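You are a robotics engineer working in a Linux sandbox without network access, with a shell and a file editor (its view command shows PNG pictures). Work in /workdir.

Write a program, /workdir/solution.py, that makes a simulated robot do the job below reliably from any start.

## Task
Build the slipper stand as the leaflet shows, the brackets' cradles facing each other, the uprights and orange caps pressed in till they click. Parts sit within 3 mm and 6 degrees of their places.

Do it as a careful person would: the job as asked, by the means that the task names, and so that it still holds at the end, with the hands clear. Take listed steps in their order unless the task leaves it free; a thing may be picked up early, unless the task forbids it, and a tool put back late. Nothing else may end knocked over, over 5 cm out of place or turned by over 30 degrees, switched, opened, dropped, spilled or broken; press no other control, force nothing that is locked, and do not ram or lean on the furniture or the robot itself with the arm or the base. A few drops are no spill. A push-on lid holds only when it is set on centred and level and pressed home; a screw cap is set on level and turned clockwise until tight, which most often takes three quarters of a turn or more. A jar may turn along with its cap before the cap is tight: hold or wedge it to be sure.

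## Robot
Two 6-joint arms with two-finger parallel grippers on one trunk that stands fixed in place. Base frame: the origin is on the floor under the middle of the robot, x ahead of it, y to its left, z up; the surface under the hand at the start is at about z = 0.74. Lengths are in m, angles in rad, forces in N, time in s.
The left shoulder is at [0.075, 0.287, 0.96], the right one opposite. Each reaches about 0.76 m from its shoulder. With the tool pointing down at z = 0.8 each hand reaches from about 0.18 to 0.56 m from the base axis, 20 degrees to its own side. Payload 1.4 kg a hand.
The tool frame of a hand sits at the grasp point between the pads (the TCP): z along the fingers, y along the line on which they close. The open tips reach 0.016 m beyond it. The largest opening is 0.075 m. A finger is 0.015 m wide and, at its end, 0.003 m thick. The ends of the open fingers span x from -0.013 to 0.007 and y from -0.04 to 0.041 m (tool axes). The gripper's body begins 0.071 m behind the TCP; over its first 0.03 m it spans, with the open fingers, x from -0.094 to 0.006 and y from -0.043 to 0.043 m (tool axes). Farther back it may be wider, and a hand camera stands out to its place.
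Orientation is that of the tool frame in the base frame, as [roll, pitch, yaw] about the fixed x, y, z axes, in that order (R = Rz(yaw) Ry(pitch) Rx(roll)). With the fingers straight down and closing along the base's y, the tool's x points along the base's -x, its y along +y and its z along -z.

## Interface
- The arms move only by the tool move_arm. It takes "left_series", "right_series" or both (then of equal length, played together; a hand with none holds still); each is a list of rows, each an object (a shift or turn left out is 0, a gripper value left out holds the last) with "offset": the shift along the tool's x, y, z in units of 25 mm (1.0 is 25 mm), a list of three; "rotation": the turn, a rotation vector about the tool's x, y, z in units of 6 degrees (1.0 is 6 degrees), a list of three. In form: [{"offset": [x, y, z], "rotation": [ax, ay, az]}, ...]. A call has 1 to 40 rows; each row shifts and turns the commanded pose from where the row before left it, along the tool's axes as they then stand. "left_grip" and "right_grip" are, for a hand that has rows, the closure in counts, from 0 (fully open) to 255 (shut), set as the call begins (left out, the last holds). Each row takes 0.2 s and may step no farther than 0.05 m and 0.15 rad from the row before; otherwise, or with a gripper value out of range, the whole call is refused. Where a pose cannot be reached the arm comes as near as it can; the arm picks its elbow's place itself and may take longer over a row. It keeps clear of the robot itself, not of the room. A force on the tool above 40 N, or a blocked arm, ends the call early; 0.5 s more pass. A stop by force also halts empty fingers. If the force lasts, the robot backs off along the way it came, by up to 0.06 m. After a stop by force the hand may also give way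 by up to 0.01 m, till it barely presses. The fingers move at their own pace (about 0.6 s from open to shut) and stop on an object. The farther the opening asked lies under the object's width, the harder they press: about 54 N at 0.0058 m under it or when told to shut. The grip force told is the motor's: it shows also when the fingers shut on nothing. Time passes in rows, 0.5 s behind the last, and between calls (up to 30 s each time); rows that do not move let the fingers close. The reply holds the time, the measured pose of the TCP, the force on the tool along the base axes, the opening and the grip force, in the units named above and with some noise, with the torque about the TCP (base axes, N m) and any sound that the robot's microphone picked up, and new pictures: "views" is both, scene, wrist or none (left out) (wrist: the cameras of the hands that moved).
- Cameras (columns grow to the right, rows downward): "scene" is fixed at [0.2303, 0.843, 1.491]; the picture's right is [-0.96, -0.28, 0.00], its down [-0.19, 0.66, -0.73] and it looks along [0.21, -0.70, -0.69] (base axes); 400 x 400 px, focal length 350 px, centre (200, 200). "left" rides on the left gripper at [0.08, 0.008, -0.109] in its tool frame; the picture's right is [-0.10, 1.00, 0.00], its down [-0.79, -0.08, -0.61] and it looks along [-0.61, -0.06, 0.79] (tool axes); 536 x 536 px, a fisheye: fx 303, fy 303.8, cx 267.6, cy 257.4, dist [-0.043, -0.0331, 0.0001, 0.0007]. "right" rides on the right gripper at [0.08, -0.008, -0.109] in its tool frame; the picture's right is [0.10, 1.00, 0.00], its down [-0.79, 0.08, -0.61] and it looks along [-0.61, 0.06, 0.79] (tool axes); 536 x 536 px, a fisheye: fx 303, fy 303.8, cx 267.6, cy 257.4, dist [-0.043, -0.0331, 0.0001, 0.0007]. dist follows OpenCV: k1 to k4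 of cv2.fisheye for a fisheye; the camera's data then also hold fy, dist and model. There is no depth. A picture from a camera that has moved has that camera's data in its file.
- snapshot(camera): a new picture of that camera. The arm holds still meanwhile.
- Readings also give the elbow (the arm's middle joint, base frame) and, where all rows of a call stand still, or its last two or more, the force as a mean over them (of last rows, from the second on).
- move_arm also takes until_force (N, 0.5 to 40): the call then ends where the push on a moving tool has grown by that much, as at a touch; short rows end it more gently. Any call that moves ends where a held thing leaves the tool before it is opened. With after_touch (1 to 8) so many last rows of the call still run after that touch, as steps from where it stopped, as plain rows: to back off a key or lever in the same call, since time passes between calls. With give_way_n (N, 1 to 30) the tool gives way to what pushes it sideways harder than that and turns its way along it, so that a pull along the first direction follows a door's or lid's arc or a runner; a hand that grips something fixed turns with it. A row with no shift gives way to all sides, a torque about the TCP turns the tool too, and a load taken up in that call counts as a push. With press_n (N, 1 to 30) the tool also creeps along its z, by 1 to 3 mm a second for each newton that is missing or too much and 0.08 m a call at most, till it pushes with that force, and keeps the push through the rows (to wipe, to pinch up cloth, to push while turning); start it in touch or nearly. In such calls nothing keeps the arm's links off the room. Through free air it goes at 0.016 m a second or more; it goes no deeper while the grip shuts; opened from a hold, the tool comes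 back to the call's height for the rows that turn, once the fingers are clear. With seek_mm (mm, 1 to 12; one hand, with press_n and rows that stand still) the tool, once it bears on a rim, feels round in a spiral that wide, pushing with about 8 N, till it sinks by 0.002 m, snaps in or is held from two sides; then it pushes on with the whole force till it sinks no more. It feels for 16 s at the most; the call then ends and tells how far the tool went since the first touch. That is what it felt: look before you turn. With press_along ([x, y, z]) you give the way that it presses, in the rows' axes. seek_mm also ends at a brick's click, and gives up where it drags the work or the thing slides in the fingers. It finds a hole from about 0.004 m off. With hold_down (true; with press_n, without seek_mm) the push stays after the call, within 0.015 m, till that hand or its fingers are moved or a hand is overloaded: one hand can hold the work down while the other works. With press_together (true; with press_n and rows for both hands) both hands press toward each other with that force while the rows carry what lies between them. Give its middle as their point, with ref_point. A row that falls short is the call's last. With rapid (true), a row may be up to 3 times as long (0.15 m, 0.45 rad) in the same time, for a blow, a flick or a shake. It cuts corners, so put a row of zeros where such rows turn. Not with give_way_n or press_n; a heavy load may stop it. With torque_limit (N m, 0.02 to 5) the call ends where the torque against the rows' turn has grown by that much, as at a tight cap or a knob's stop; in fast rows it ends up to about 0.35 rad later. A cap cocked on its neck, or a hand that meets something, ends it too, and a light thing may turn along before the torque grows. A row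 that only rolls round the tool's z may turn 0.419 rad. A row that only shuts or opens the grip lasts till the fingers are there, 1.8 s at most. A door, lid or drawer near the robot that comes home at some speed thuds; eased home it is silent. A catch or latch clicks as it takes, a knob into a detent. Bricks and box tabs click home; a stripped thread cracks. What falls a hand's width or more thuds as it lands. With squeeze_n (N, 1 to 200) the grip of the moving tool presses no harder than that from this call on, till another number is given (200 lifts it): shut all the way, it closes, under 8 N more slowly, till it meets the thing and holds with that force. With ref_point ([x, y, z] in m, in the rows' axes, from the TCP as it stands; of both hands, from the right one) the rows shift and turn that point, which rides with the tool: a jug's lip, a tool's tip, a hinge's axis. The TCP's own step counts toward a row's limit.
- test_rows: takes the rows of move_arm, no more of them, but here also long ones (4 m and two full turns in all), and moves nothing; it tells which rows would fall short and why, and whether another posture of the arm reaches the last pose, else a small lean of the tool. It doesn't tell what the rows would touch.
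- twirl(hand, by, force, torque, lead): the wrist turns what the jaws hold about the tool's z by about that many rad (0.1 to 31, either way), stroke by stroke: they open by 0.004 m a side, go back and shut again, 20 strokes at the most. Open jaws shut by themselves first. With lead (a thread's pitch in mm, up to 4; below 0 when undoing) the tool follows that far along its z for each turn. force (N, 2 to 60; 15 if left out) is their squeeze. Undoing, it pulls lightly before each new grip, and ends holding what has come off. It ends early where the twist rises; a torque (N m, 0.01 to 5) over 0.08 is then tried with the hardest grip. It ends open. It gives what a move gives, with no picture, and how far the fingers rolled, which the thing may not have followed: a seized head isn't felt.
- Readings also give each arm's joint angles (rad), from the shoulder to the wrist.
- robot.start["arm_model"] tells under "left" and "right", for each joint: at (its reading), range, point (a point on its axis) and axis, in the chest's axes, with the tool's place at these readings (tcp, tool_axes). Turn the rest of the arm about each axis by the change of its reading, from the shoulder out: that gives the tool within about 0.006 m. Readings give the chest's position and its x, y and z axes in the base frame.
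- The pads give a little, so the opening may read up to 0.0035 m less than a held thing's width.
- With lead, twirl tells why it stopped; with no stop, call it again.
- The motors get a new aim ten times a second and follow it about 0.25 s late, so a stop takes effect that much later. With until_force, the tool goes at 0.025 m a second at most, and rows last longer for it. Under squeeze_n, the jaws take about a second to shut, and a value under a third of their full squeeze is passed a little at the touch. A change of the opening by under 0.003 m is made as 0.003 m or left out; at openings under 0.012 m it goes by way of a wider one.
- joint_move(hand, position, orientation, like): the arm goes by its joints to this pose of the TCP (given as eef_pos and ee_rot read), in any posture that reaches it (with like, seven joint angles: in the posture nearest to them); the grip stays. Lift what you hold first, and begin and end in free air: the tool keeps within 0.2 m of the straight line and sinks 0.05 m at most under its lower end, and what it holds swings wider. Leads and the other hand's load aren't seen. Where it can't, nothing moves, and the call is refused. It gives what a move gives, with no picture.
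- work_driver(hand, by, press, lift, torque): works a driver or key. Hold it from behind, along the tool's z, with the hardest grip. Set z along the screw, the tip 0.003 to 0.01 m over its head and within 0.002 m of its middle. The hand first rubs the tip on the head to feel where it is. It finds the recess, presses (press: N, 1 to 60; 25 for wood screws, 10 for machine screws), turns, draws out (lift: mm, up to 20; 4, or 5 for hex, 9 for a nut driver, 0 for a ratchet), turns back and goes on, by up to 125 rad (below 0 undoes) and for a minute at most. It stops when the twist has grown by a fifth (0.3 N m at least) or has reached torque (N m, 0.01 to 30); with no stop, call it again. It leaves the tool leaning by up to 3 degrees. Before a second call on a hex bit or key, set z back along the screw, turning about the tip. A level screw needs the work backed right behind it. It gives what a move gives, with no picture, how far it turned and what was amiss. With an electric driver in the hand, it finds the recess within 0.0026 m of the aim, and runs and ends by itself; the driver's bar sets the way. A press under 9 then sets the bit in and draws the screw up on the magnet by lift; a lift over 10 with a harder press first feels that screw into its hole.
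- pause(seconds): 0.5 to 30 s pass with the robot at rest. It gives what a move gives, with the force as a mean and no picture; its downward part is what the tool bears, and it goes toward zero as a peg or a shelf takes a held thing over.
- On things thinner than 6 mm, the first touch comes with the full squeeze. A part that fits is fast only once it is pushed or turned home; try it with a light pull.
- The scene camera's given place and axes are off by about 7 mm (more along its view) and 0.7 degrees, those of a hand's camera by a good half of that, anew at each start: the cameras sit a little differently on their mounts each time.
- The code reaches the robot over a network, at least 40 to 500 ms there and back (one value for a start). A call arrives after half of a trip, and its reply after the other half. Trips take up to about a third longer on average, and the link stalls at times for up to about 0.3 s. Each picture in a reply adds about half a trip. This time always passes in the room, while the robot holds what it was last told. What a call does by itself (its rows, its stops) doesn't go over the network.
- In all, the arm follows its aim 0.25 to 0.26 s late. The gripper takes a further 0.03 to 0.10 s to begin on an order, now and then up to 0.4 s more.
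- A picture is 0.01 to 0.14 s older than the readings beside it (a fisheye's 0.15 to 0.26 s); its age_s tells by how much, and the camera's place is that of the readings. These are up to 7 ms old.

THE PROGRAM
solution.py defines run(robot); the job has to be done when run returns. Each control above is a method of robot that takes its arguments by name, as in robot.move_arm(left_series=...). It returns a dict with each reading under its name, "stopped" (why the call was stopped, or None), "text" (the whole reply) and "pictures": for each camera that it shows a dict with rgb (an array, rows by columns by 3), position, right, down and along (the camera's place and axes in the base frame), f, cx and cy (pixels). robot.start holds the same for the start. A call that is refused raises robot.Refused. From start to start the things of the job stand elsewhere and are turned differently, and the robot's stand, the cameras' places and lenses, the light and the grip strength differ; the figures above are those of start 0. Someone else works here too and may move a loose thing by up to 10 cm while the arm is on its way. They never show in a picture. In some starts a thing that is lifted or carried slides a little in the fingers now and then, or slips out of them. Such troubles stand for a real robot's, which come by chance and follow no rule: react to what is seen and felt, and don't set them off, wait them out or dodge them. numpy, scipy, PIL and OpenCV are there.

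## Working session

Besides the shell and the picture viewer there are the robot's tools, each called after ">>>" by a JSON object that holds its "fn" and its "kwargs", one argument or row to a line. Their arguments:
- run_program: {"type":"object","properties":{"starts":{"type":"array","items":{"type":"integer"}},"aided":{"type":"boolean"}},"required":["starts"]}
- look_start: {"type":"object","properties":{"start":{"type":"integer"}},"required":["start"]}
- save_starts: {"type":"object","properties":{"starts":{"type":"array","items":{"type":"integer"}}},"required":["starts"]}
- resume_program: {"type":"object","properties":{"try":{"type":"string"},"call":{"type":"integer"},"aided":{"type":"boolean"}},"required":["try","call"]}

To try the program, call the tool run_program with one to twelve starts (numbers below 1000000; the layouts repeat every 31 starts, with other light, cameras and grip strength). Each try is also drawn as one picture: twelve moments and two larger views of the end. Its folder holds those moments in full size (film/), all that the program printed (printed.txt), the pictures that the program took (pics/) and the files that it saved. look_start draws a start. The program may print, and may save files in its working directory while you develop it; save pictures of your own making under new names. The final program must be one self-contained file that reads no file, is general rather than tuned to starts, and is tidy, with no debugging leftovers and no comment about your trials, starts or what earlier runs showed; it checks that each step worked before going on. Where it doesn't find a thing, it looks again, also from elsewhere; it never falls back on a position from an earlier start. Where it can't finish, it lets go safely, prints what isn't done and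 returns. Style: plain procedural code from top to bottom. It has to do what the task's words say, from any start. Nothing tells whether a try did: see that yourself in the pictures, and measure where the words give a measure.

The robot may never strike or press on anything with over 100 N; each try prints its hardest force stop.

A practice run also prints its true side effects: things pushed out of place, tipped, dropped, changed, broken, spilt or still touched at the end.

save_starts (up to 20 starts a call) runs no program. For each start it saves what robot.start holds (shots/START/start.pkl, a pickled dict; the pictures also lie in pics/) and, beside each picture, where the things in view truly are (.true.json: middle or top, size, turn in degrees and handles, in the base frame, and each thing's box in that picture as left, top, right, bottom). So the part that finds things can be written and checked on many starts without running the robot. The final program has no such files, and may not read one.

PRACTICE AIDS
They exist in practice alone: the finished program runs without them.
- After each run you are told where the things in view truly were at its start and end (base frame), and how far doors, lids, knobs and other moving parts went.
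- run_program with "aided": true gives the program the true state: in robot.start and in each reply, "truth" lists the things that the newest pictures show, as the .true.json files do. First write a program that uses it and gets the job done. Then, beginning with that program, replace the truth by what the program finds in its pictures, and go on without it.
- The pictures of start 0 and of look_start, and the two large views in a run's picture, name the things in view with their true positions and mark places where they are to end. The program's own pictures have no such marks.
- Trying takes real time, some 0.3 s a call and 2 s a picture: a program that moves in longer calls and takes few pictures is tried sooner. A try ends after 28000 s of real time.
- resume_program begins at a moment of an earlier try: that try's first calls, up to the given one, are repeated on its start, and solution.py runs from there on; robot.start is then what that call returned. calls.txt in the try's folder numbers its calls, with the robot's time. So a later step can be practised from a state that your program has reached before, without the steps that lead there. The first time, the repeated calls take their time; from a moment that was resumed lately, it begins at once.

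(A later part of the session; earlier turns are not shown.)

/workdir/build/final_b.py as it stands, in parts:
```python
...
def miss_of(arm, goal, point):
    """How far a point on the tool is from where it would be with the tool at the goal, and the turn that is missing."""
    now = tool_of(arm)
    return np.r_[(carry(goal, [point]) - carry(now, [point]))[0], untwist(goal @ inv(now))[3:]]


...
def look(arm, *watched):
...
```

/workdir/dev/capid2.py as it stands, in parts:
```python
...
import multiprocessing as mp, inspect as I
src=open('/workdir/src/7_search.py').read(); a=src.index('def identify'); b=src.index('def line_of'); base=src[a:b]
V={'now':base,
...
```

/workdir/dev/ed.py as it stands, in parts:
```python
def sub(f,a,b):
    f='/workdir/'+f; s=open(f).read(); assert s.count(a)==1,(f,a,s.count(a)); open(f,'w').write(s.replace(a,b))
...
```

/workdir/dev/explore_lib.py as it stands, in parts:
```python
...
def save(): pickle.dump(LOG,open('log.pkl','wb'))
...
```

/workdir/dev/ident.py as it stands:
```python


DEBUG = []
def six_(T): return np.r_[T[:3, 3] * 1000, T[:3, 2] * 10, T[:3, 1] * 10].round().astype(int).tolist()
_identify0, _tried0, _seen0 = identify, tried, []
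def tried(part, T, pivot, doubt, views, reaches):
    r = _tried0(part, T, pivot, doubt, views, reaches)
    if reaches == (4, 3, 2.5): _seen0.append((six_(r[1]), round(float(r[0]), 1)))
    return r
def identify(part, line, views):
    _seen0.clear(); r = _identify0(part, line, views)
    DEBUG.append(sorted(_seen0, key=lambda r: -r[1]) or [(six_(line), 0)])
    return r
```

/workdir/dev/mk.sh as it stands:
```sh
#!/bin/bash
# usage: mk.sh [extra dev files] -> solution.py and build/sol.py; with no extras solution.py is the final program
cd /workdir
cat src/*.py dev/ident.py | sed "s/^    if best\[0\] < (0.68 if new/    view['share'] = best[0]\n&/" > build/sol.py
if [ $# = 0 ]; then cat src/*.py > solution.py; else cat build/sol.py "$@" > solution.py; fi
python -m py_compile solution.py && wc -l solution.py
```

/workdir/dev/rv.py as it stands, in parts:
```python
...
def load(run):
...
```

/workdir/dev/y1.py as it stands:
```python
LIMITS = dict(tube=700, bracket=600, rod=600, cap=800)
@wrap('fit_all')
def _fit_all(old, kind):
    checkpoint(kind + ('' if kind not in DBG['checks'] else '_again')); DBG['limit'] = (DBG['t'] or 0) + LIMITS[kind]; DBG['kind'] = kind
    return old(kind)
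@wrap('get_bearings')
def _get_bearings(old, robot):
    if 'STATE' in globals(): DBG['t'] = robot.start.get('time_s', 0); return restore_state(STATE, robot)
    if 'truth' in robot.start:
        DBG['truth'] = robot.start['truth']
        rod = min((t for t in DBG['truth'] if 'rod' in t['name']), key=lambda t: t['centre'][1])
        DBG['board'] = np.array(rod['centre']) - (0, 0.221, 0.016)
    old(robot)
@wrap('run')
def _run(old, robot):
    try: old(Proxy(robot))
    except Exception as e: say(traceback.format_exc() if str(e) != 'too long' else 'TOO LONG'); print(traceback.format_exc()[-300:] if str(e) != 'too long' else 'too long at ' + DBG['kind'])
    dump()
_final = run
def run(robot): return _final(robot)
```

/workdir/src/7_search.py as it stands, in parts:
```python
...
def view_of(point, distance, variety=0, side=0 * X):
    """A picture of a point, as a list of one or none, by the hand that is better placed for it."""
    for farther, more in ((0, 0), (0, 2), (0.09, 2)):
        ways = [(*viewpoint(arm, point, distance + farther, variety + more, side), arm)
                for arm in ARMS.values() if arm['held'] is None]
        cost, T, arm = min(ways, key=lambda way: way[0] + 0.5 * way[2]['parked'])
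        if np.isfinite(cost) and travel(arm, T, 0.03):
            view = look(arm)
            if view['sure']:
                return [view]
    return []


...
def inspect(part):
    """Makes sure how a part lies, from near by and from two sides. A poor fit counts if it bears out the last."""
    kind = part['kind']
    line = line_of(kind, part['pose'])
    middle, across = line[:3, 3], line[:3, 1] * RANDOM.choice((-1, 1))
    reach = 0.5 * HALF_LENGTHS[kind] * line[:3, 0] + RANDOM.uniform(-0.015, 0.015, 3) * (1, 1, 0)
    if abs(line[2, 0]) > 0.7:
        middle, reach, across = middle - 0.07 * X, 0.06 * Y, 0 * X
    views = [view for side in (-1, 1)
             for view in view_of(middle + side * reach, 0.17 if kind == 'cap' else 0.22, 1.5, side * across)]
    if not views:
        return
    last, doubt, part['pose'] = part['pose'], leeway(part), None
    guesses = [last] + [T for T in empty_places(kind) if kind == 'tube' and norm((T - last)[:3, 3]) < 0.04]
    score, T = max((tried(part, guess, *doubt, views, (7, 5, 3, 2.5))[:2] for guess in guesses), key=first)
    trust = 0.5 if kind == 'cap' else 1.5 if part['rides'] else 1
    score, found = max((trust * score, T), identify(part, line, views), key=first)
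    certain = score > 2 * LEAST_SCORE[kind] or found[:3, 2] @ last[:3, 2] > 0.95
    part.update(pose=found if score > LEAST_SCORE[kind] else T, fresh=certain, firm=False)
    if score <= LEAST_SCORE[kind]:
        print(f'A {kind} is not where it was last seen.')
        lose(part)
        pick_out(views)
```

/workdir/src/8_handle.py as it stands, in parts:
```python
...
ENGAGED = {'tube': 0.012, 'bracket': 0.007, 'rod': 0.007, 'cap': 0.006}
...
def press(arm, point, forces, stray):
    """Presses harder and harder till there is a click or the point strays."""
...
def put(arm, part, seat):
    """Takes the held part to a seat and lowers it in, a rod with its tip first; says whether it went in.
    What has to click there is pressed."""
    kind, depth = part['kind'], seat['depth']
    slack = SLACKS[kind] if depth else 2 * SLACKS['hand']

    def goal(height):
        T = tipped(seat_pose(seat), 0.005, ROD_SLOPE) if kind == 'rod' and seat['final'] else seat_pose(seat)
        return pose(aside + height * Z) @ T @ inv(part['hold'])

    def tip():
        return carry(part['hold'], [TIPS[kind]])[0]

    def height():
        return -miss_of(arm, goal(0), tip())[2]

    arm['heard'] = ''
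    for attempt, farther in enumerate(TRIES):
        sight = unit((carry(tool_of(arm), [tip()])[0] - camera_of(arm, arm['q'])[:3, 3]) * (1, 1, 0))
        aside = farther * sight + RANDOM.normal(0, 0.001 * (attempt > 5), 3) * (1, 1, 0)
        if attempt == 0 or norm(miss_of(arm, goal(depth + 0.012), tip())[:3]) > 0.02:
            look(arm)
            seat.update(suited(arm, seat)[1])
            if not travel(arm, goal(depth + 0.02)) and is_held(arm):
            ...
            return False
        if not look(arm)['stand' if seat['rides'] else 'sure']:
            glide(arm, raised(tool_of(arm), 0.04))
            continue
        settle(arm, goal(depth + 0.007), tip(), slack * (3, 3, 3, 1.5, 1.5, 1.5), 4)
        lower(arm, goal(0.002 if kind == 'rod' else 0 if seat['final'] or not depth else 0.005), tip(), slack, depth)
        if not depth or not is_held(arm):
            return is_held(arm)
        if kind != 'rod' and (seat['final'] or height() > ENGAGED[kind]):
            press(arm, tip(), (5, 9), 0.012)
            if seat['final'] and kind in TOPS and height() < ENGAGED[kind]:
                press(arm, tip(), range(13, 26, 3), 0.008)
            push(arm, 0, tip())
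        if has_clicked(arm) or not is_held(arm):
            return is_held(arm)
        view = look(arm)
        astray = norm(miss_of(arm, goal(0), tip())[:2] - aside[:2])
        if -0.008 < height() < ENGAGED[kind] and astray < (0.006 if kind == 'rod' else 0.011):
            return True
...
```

View /workdir/v/a.png

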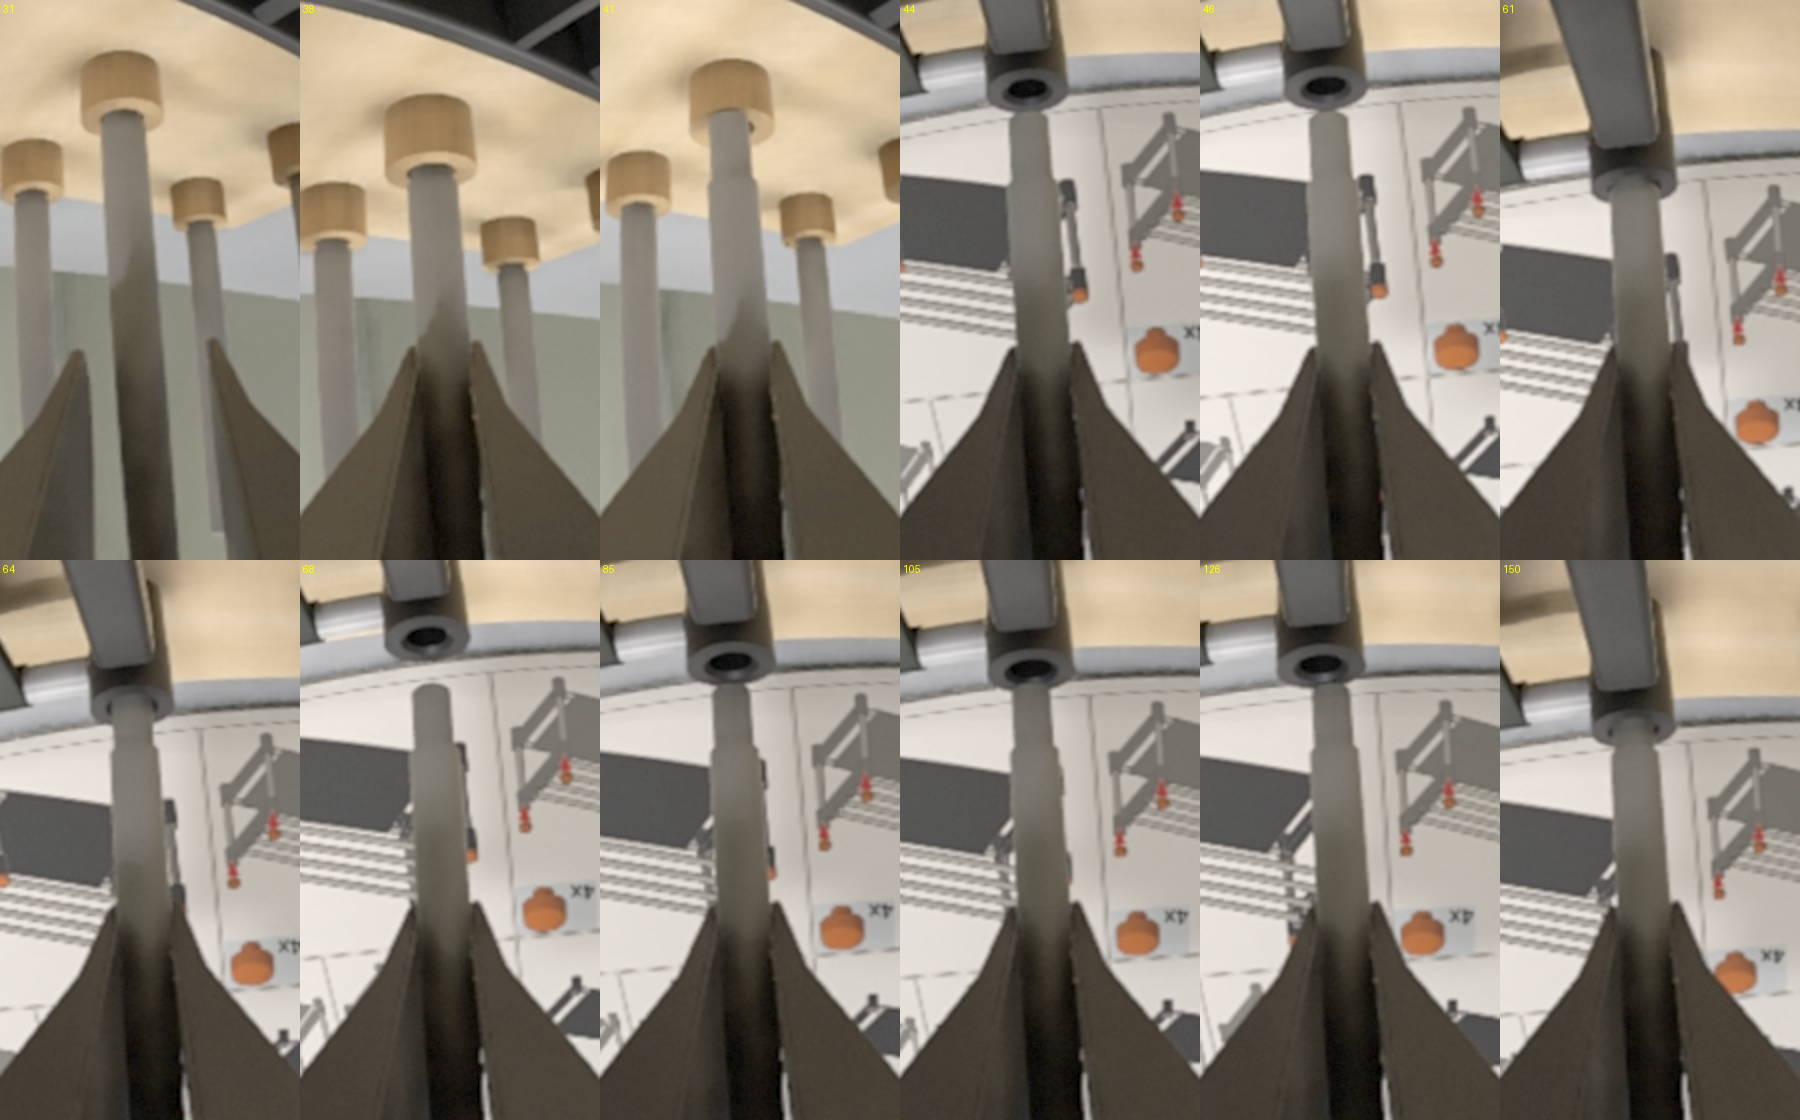

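```bash
cd /workdir; cp -r src src_v14; dev/mk.sh dev/dbg.py dev/log.py dev/y1.py
```

```text
2061 solution.py
```

>>> {"fn": "run_program", "kwargs": {
  "starts": [1065,1063]
}}

```text
start 1065: the program ran to its end; ended at 1334 s after 736 calls; force stops 0; side effects: none; picture: runs/029_start1065/film.png
truly, at the start (base frame, m): side bracket middle [0.505, -0.056, 0.772], turned -90.0 degrees; side bracket middle [0.505, -0.114, 0.772], turned 90.0 degrees; shelf rod middle [0.47, 0.381, 0.768], turned 0.0 degrees; shelf rod middle [0.47, 0.436, 0.768], turned 0.0 degrees; shelf rod middle [0.47, 0.491, 0.768], turned 0.0 degrees; shelf rod middle [0.47, 0.546, 0.768], turned 0.0 degrees; upright tube middle [0.505, -0.185, 0.827], turned -90.0 degrees; upright tube middle [0.505, -0.245, 0.827], turned -90.0 degrees; upright tube middle [0.585, -0.185, 0.827], turned -90.0 degrees; upright tube middle [0.585, -0.245, 0.827], turned -90.0 degrees; corner cap middle [0.356, -0.166, 0.764], turned 124.0 degrees; corner cap middle [0.345, -0.125, 0.768], turned -90.0 degrees; corner cap middle [0.457, -0.251, 0.764], turned -98.0 degrees; corner cap middle [0.381, -0.241, 0.764], turned -176.0 degrees; slipper stand bottom middle [0.5, 0.16, 0.775], turned -90.0 degrees; slipper stand board middle [0.47, 0.16, 0.755], turned -90.0 degrees
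truly, at the end (base frame, m): side bracket middle [0.498, 0.31, 0.928], turned -90.0 degrees; side bracket middle [0.497, 0.011, 0.928], turned 90.0 degrees; shelf rod middle [0.435, 0.162, 0.929], turned -90.0 degrees; shelf rod middle [0.477, 0.162, 0.929], turned -90.0 degrees; shelf rod middle [0.561, 0.161, 0.929], turned -90.0 degrees; shelf rod middle [0.519, 0.162, 0.929], turned -90.0 degrees; upright tube middle [0.594, 0.31, 0.853], turned -39.0 degrees; upright tube middle [0.404, 0.311, 0.853], turned -48.0 degrees; upright tube middle [0.402, 0.011, 0.853], turned -62.0 degrees; upright tube middle [0.592, 0.01, 0.853], turned -79.0 degrees; corner cap middle [0.403, 0.312, 0.95], turned -143.0 degrees; corner cap middle [0.593, 0.31, 0.95], turned -36.0 degrees; corner cap middle [0.402, 0.011, 0.95], turned -118.0 degrees; corner cap middle [0.592, 0.01, 0.95], turned 173.0 degrees
A rod has slipped out of the left hand.
A rod has slipped out of the left hand.
A cap is not where it was last seen.
The stand is built.

start 1063: the program ran to its end; ended at 1509 s after 726 calls; force stops 0; side effects: none; picture: runs/029_start1063/film.png
truly, at the start (base frame, m): side bracket middle [0.405, -0.105, 0.772], turned -90.0 degrees; side bracket middle [0.405, -0.164, 0.772], turned 90.0 degrees; shelf rod middle [0.37, 0.331, 0.768], turned 0.0 degrees; shelf rod middle [0.37, 0.386, 0.768], turned 0.0 degrees; shelf rod middle [0.37, 0.441, 0.768], turned 0.0 degrees; shelf rod middle [0.37, 0.496, 0.768], turned 0.0 degrees; upright tube middle [0.405, -0.235, 0.827], turned -90.0 degrees; upright tube middle [0.405, -0.295, 0.827], turned -90.0 degrees; upright tube middle [0.485, -0.235, 0.827], turned -90.0 degrees;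 upright tube middle [0.485, -0.295, 0.827], turned -90.0 degrees; corner cap middle [0.32, -0.22, 0.764], turned 146.0 degrees; corner cap middle [0.339, -0.321, 0.764], turned 102.0 degrees; corner cap middle [0.446, -0.202, 0.764], turned 92.0 degrees; corner cap middle [0.232, -0.143, 0.764], turned 21.0 degrees; slipper stand bottom middle [0.4, 0.11, 0.775], turned -90.0 degrees; slipper stand board middle [0.37, 0.11, 0.755], turned -90.0 degrees
truly, at the end (base frame, m): side bracket middle [0.403, 0.256, 0.928], turned -90.0 degrees; side bracket middle [0.402, -0.043, 0.928], turned 90.0 degrees; shelf rod middle [0.339, 0.107, 0.929], turned -90.0 degrees; shelf rod middle [0.465, 0.107, 0.929], turned -90.0 degrees; shelf rod middle [0.423, 0.107, 0.929], turned -90.0 degrees; shelf rod middle [0.382, 0.107, 0.929], turned -90.0 degrees; upright tube middle [0.497, 0.256, 0.853], turned -35.0 degrees; upright tube middle [0.496, -0.044, 0.853], turned -87.0 degrees; upright tube middle [0.306, -0.044, 0.853], turned 72.0 degrees; corner cap middle [0.498, 0.256, 0.95], turned -155.0 degrees; corner cap middle [0.497, -0.044, 0.95], turned 75.0 degrees; corner cap middle [0.308, 0.256, 0.95], turned 142.0 degrees; corner cap middle [0.307, -0.043, 0.95], turned -139.0 degrees; slipper stand bottom middle [0.402, 0.106, 0.775], turned -90.0 degrees
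A cap is not where it was last seen.
A cap is not where it was last seen.
A cap is not where it was last seen.
The stand is built.
```

```bash
cd /workdir; dev/mk.sh; md5sum solution.py build/final_b.py; grep -A34 'PLAN tube' runs/029_start1065/log.txt | head -30 | cut -c1-260
```

```text
1877 solution.py
cb3b880e6a57d55644a61f3252e72eb6  solution.py
cb3b880e6a57d55644a61f3252e72eb6  build/final_b.py
[16 58s] PLAN tube2 left cost 15.0 grasp [ -1   2   2  56 120 -26] to [125 151 101   0   0  50] final cpu 1
[16 58s] CHECKPOINT move1
[19 100s]   travel left True 42s miss [ 1.   1.2 -3.6] q [-46  59  53  23   2   5] w 0.0303
[20 100s] look left True 0.98 jump [-1.9  2.3 -5. ] stand [ 0.  0. -0.] | tube2 105/105 [ 0.1  0.1 -0.6 -0.   0.1  0. ]
[22 102s] look left True 0.95 jump [-0.2  1.1 -0.8] stand [ 0.  0. -0.] | tube2 107/107 [ 0.1  0.1  0.  -0.   0.   0. ]
[25 106s]   settle [ 1.4 -0.1 -2.1  0.   0.1  0.2] -> [-1.1  1.8  0.1  0.2  0.5  0.1] n 2 None
[29 109s]   settle [ 0.5 -0.1 -5.3  0.2  0.5  0.1] -> [-0.3 -0.8 -1.   0.1  0.5 -0. ] n 4 None
[31 110s] look left True 0.96 jump [-0.8 -0.   0. ] stand [ 0.  0. -0.] | tube2 38/38 [-0.  -0.   0.9  0.   0.   0. ]
[32 113s] PICK True w 0.0121
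[33 113s] look left True 0.94 jump [-0.   0.8  0.3] stand [ 0.  0. -0.] | tube2 51/55 [-0.1 -0.1 -0.1  0.  -0.  -0. ]
[34 120s]   travel left True 7s miss [0.7 1.6 3. ] q [ 0 33 95  6 -1  4] w 0.0121
[35 120s] look left True 0.96 jump [ 0.3 -0.1  0.7] stand [-0.1 -0.1  0. ] | tube2 51/51 [-0.3 -0.  -0.2  0.  -0.  -0. ]
[37 122s] look left True 0.97 jump [-0.4 -0.3 -1. ] stand [-0.  -0.1 -0. ] | tube2 47/49 [ 0.6 -0.   0.4 -0.   0.   0. ]
[39 123s]   settle [ 2.8  0.6  5.1 -0.3 -0.6  0.5] -> [ 0.4  0.4  0.2 -0.2  0.3 -0. ] n 2 None
[51 133s]   lower (-1.3 -1.0 -26.9) (-0.6 -1.1 -23.4) (-1.1 -0.2 -23.2) (-0.6 0.6 -22.3) (0.6 -0.2 -19.2) (0.7 -0.8 -16.4) (0.9 -0.4 -10.8) (0.1 -0.3 -8.2) (-0.0 -0.8 -3.4) (-0.2 -0.7 -1.2) (-0.3 -0.8 -1.4) (-0.8 -0.8 -1.4) end [-0.8 -0.8 -1.4  0.2 -0.8 -0.7] 
[52 134s]   push 5 moved [ 0.8 -1.8  0.8 -0.1 -0.3 -0.1] F [-0.7  0.5 11.4] w 0.0121
[53 135s] TEXT move_arm heard: snap
[53 135s]   push 9 moved [-0.3  0.2 -0.3 -0.1 -0.1  0.1] F [-1.7 -0.8 16.1] w 0.0121
[53 135s] PRESS None
[53 135s] PRESS None
[54 136s]   push 0 moved [-0.5  1.  -3.1  0.2  0.1 -0.1] F [-3.3 -0.2  2.2] w 0.0121
[54 136s] PUT True
[57 140s] look left True 0.96 jump [ 0.1 -0.6  1.1] stand [ 0.2  0.2 -0. ] | tube2 94/94 [ 0.2  0.3 -1.  -0.1  0.  -0. ]
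[57 140s] MOVED tube2 clicked fresh
[57 140s] PLAN tube3 right cost 18.4 grasp [ -2  -1 -13 -21 119  12] to [-64 151 101   0   0  40] final cpu 1
[57 140s] CHECKPOINT move2
[59 155s]   travel right True 15s miss [1.  0.1 3.3] q [  1  17 140 -33 -16  -9] w 0.0306
[60 155s] look right True 0.90 jump [-2.1  1.6 -0.7] stand [-0.1  0.  -0. ] | tube3 114/114 [ 0.1  0.  -0.6 -0.   0.  -0. ]
[62 157s] look right True 0.91 jump [0.1 0.2 0.2] stand [-0.  0. -0.] | tube3 99/99 [-0.   0.1 -0.7 -0.   0.  -0. ]
[63 158s]   settle [ 0.2  1.4 -1.7  0.1  0.1  0. ] -> [ 0.2  1.4 -1.7  0.1  0.1  0. ] n 0 None
```

```bash
cd /workdir; sed -n '/CHECKPOINT cap/,$p' runs/029_start1063/log.txt | grep -E 'LOST|PICK_OUT|INSPECT|SEARCH|PLAN|MOVED|SURVEY' | cut -c1-190; grep PICK_OUT runs/029_start1063/log.txt | head -1 | cut -c1-400
```

```text
[450 840s] PLAN cap12 left cost 9.0 grasp [ -2   5  12  88 126 -24] to [127 146 201   0   0  70] final cpu 0
[457 872s] INSPECT cap12 [([-50, -330, 16, 0, 0, 10, 3, 9, 0], 27.2), ([-50, -330, 15, -7, -5, 6, 6, -8, 0], 3.2)] 
[457 872s] PLAN cap12 left cost 9.0 grasp [ -4   3  12  52 142 -14] to [127 146 201   0   0  40] final cpu 0
[491 933s] MOVED cap12 clicked fresh
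[491 933s] PLAN cap14 left cost 11.0 grasp [ -5   4  11  48 133 -18] to [-63 147 201   0   0  50] final cpu 0
[497 954s] INSPECT cap14 [([76, -312, 16, 0, 0, 10, 0, 10, 0], 26.2), ([76, -312, 16, -4, -7, 6, 8, -6, 0], 10.1)] 
[497 954s] PLAN cap14 left cost 11.0 grasp [ -5   4  11  48 133 -18] to [-63 147 201   0   0  50] final cpu 0
[541 1028s] MOVED cap14 clicked fresh
[541 1028s] PLAN cap15 right cost 9.6 grasp [ -3  -4  12 -76 132  20] to [ 127 -154  201    0    0  -30] final cpu 0
[547 1050s] INSPECT cap15 [([-31, -432, 15, 0, 0, 10, 0, 10, 0], 28.7), ([-31, -432, 14, -1, 8, 6, -10, -1, 0], 1.7)] 
[547 1050s] PLAN cap15 right cost 9.7 grasp [ -3  -4  12 -76 132  20] to [ 127 -154  201    0    0  -30] final cpu 0
[582 1096s] MOVED cap15 clicked fresh
[582 1096s] PLAN cap13 right cost 23.0 grasp [  -9   -2   -8  -86   -7 -148] to [ -68 -382   12  -75   61   63]  cpu 7
[587 1126s] LOST cap13
[587 1126s] PICK_OUT 1 cpu 0 cap13 None;
[587 1126s] INSPECT cap13 [([-63, -154, 201, 0, 0, 10, 0, 10, 0], 0)] 
[594 1149s] PICK_OUT 2 cpu 3 cap13 [-139, -251, 12, -3, 9, 0, -9, -3, 0];
[594 1149s] SEARCH True
[594 1149s] PLAN cap13 left cost 23.4 grasp [  -9   -2    0 -142  -12 -100] to [  -7 -240   12 -117    3  115]  cpu 5
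[599 1177s] LOST cap13
[599 1177s] PICK_OUT 1 cpu 1 cap13 None;
[599 1177s] INSPECT cap13 [([-64, -154, 201, 0, 0, 10, 0, 10, 0], 0)] 
[606 1204s] PICK_OUT 2 cpu 1 cap13 [-139, -251, 12, -3, 10, 0, -10, -3, 0];
[606 1204s] SEARCH True
[606 1204s] PLAN cap13 left cost 22.3 grasp [  -9   -2    0 -142  -12 -100] to [  -7 -240   12 -117    3  115]  cpu 5
[611 1232s] LOST cap13
[611 1232s] PICK_OUT 1 cpu 0 cap13 None;
[611 1232s] INSPECT cap13 [([-64, -154, 201, 0, 0, 10, 0, 10, 0], 0)] 
[618 1257s] PICK_OUT 2 cpu 3 cap13 [-140, -251, 11, -3, 9, 0, -9, -3, 0];
[618 1257s] SEARCH True
[618 1257s] PLAN cap13 left cost 23.2 grasp [  -9   -2    0 -142  -12 -100] to [  -7 -240   12 -117    3  115]  cpu 7
[620 1273s] INSPECT cap13 [([-139, -251, 11, -3, 9, 0, -9, -3, 0], 8.3), ([-139, -252, 12, -3, 9, 0, -9, -3, 0], 8.3), ([-139, -252, 13, -3, 7, 6, -9, -4, 0], 6.4)] 
[620 1273s] PLAN cap13 left cost 22.4 grasp [  -9   -2    0 -142  -12 -100] to [  -7 -240   12 -117    3  115]  cpu 6
[647 1334s] MOVED cap13  
[647 1334s] PLAN cap13 left cost 12.1 grasp [  -9   -2    9 -151  -13  -87] to [ -64 -154  201    0    0    0] final cpu 0
[654 1365s] INSPECT cap13 [([-8, -246, 11, -10, 3, 0, -3, -10, 0], 11.6), ([-8, -246, 12, -10, 3, 0, -3, -10, 0], 9.1)] 
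[654 1365s] PLAN cap13 left cost 12.3 grasp [ -9   0   9 156   0  90] to [ -64 -153  201    0    0   10] final cpu 0
[696 1441s] MOVED cap13  fresh
[723 1501s] SURVEY cap True cap12 0/0 cap13 16/16 cap14 0/0 cap15 17/17 rod6 85/85 rod7 61/63 rod8 100/105 rod9 92/94 cap12 18/18 cap13 0/0 cap14 16/16 cap15 0/0 rod6 112/113 rod7 67/70 rod8
[16 54s] PICK_OUT 3 cpu 18 bracket10 [35, -275, 0, 0, 0, 10, 0, -10, 0]; bracket11 [35, -215, 0, 0, 0, 10, 0, 10, 0]; cap12 [-50, -330, 15, 0, 0, 10, -1, 10, 0]; cap13 [-139, -251, 12, -3, 9, 0, -9, -3, 0]; cap14 [76, -312, 15, 0, 0, 10, 0, 10, 0]; cap15 [-31, -431, 15, 0, 0, 10, 0, 10, 0];
```

```bash
cd /workdir; python - <<'E'
import json,glob,re,numpy as np
np.set_printoptions(precision=1,suppress=True)
for run,lo,hi in (('028',38,130),('029',36,66)):
    print(run)
    for f in sorted(glob.glob(f'runs/{run}_start1065/pics/*_left.json')):
        n=int(re.match(r'\d+',f.split('/')[-1]).group())
        if lo<=n<=hi:
            c=json.load(open(f)); p=np.array(c['position']); a=np.array(c['along']); d=np.array(c['down'])
            print(n,p*1000,'tip~',(p+0.135*a-0.09*d)*1000,'pitch %.1f'%np.degrees(np.arcsin(a[2])))
E
sed -n 30,62p runs/028_start1065/calls.txt | awk '{printf "%s %s %s; ",$1,$2,substr($4,1,4)}'; echo; sed -n '/^\[582 1096s\] PLAN/,/^\[594 /p' runs/029_start1063/log.txt | cut -c1-170; ls runs/029_start1063/pics/*.png | awk -F/ '{split($NF,a,"_"); if (a[1]>=615 && a[1]<=672) printf "%s ",$NF}'
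```

```text
028
38 [437.7 -68.5 831.6] tip~ [ 517.2 -164.9  728.1] pitch -6.2
41 [435.8 -66.9 856.7] tip~ [ 512.7 -160.4  748.7] pitch -8.3
44 [462.1 320.5 893. ] tip~ [585.  322.7 787.1] pitch -7.4
46 [462.9 320.9 888.9] tip~ [587.4 322.9 784.9] pitch -6.5
61 [454.4 319.5 867.4] tip~ [573.7 321.4 757.4] pitch -9.3
64 [447.9 318.5 884.2] tip~ [564.9 320.9 771.8] pitch -10.5
66 [453.4 312.3 895.2] tip~ [575.6 317.  788.5] pitch -7.8
68 [454.1 315.7 889.4] tip~ [578.7 323.1 785.7] pitch -6.4
85 [455.1 313.3 878.6] tip~ [579.9 320.7 775.2] pitch -6.2
87 [449.7 312.4 882.5] tip~ [572.2 319.7 776.3] pitch -7.5
105 [452.6 312.6 880.6] tip~ [575.8 321.3 775.4] pitch -7.0
107 [448.1 312.7 884.4] tip~ [568.8 321.5 776.3] pitch -8.4
126 [454.7 310.4 880.3] tip~ [578.  322.7 775.6] pitch -6.8
128 [451.3 309.8 884.3] tip~ [573.5 322.1 778.2] pitch -7.5
029
42 [437.9 -66.2 831.6] tip~ [ 517.8 -162.3  728.2] pitch -6.1
44 [436.1 -63.6 857.7] tip~ [ 513.3 -157.2  749.9] pitch -8.1
47 [461.7 320.7 898.7] tip~ [586.1 321.8 794.6] pitch -6.6
49 [460.2 321.  883.6] tip~ [583.8 322.5 778.5] pitch -7.0
30 118.8 snap; 31 126.1 move; 32 126.2 snap; 33 127.7 move; 34 127.7 snap; 35 128.6 move; 36 129.4 move; 37 130.2 move; 38 131.0 move; 39 131.7 move; 40 132.5 move; 41 133.5 move; 42 134.5 move; 43 135.5 move; 44 136.4 move; 45 137.4 move; 46 138.4 move; 47 140.2 move; 48 140.3 snap; 49 142.9 move; 50 143.0 snap; 51 145.0 move; 52 145.0 snap; 53 146.7 move; 54 146.7 snap; 55 147.7 move; 56 148.4 move; 57 149.3 move; 58 150.2 move; 59 151.0 move; 60 151.8 move; 61 152.5 move; 62 153.3 move; 
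[582 1096s] PLAN cap13 right cost 23.0 grasp [  -9   -2   -8  -86   -7 -148] to [ -68 -382   12  -75   61   63]  cpu 7
[583 1110s] RESYNC left [ 11.  15. -26.  29.  24.  14.]
[586 1126s]   travel left True 30s miss [ 1.3  2.2 -4.7] q [-61  60  58  62  20 -92] w 0.0296
[587 1126s] look left True 0.74 jump [-1.1  0.4 -0.7] stand [-0.  0.  0.]
[587 1126s] LOST cap13
[587 1126s] PICK_OUT 1 cpu 0 cap13 None;
[587 1126s] INSPECT cap13 [([-63, -154, 201, 0, 0, 10, 0, 10, 0], 0)] 
[588 1132s]   travel left True 6s miss [-0.4 -4.1  5. ] q [-62  39  66  68  -5 -33] w 0.0296
[589 1132s] look left True 0.86 jump [-0.9  0.1  0.4] stand [-0.3  0.2 -0.1]
[591 1143s] RESYNC right [-15. -16.  11.  24. -11.  11.]
[593 1149s]   travel right True 17s miss [1.6 0.2 1.4] q [ 23  15 105  62  -2  21] w 0.0299
[594 1149s] look right True 0.79 jump [ 1.3 -0.2  1.4] stand [-0.1 -0.2  0. ]
633_right.png 638_left.png 640_left.png 646_right.png 651_left.png 656_right.png 658_right.png 664_left.png 666_left.png 671_right.png 
```

```bash
cd /workdir; python - <<'E'
from PIL import Image, ImageDraw
fs=['638_left','651_left','646_right']
W=Image.new('RGB',(3*536,536))
for i,n in enumerate(fs):
    im=Image.open('runs/029_start1063/pics/%s.png'%n).convert('RGB'); ImageDraw.Draw(im).text((3,3),n,fill=(255,255,0)); W.paste(im,(i*536,0))
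W.save('v/a.png')
E
```

```text
(no output)
```

View /workdir/v/a.png

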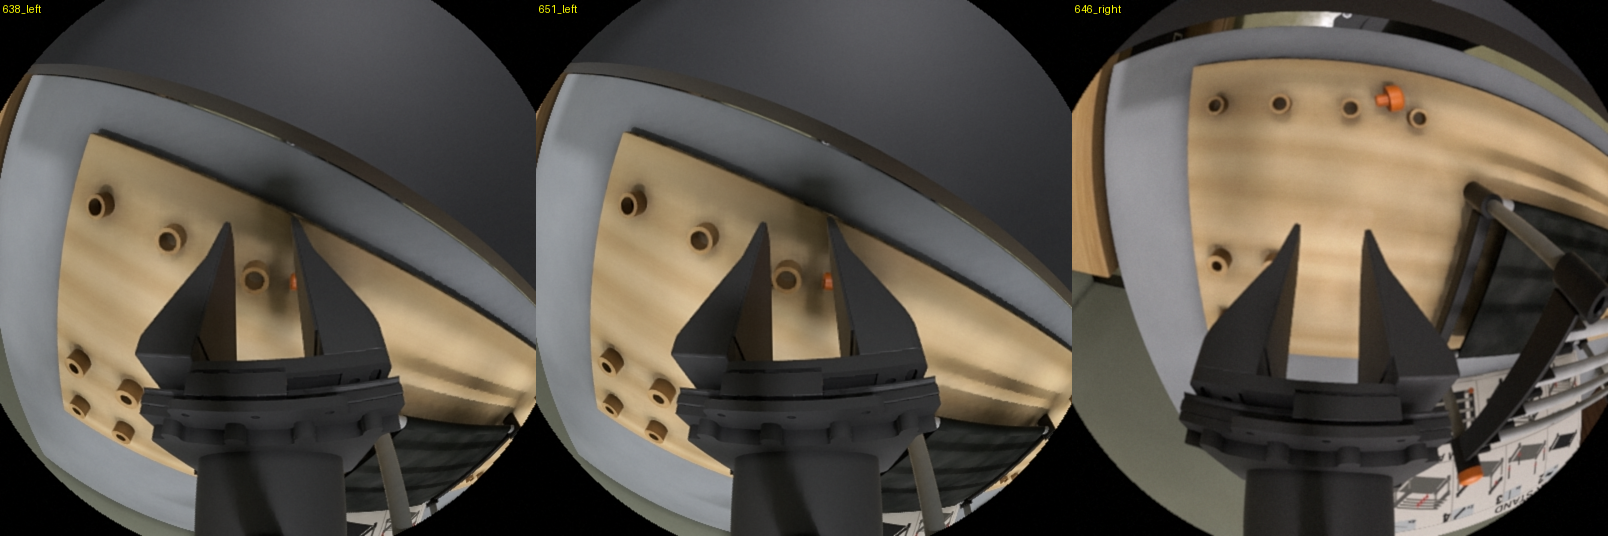

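```bash
cd /workdir/dev; python - <<'E'
from ed import *
sub('src/7_search.py','''    if abs(line[2, 0]) > 0.7:
        middle, reach''','''    if kind == 'tube' and abs(line[2, 0]) > 0.7:
        middle, reach''')
sub('src/8_handle.py','''    What has to click there is pressed."""
''','''    What has to click there is pressed, which may drag the stand along."""
''')
sub('src/8_handle.py','''        return -miss_of(arm, goal(0), tip())[2]

''','''        return -miss_of(arm, goal(0), tip())[2]

    def astray():
        return norm(miss_of(arm, goal(0), tip())[:2] - aside[:2])

    def is_inside(allowed):
        return -0.008 < height() < ENGAGED[kind] and astray() < allowed

''')
sub('src/8_handle.py','''        if kind != 'rod' and (seat['final'] or height() > ENGAGED[kind]):
            press(arm, tip(), (5, 9), 0.012)
''','''        was_inside = is_inside(0.005)
        if kind != 'rod' and (seat['final'] or height() > ENGAGED[kind]):
            press(arm, tip(), (5, 9), 0.012)
            was_inside |= is_inside(0.005)
''')
sub('src/8_handle.py','''        view = look(arm)
        astray = norm(miss_of(arm, goal(0), tip())[:2] - aside[:2])
        if -0.008 < height() < ENGAGED[kind] and astray < (0.006 if kind == 'rod' else 0.011):
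            return True
''','''        dragged, view = astray() * was_inside, look(arm)
        if is_inside(0.006 if kind == 'rod' else 0.011 + dragged):
            return True
''')
E
awk 'length>120' ../src/*.py; ./mk.sh dev/dbg.py dev/log.py dev/y1.py; (OMP_NUM_THREADS=1 timeout 280 python smoke.py 4 | tail -2) & (OMP_NUM_THREADS=1 timeout 280 python smoke.py 11 | tail -2); wait; ./mk.sh; cd ..; cp -r src src_v15; cp solution.py build/final_c.py; diff build/final_b.py solution.py; md5sum solution.py
```

```text
2068 solution.py
The stand is built.
11 robot 880s cpu 14 done 14 plans 20
The stand is built.
4 robot 986s cpu 32 done 14 plans 23
1884 solution.py
1486c1486
<     if abs(line[2, 0]) > 0.7:
---
>     if kind == 'tube' and abs(line[2, 0]) > 0.7:
1619c1619
<     What has to click there is pressed."""
---
>     What has to click there is pressed, which may drag the stand along."""
1632a1633,1638
>     def astray():
>         return norm(miss_of(arm, goal(0), tip())[:2] - aside[:2])
> 
>     def is_inside(allowed):
>         return -0.008 < height() < ENGAGED[kind] and astray() < allowed
> 
1652a1659
>         was_inside = is_inside(0.005)
1654a1662
>             was_inside |= is_inside(0.005)
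1660,1662c1668,1669
<         view = look(arm)
<         astray = norm(miss_of(arm, goal(0), tip())[:2] - aside[:2])
<         if -0.008 < height() < ENGAGED[kind] and astray < (0.006 if kind == 'rod' else 0.011):
---
>         dragged, view = astray() * was_inside, look(arm)
>         if is_inside(0.006 if kind == 'rod' else 0.011 + dragged):
09b3e22b92602dc8f74c9facbce9557d  solution.py
```

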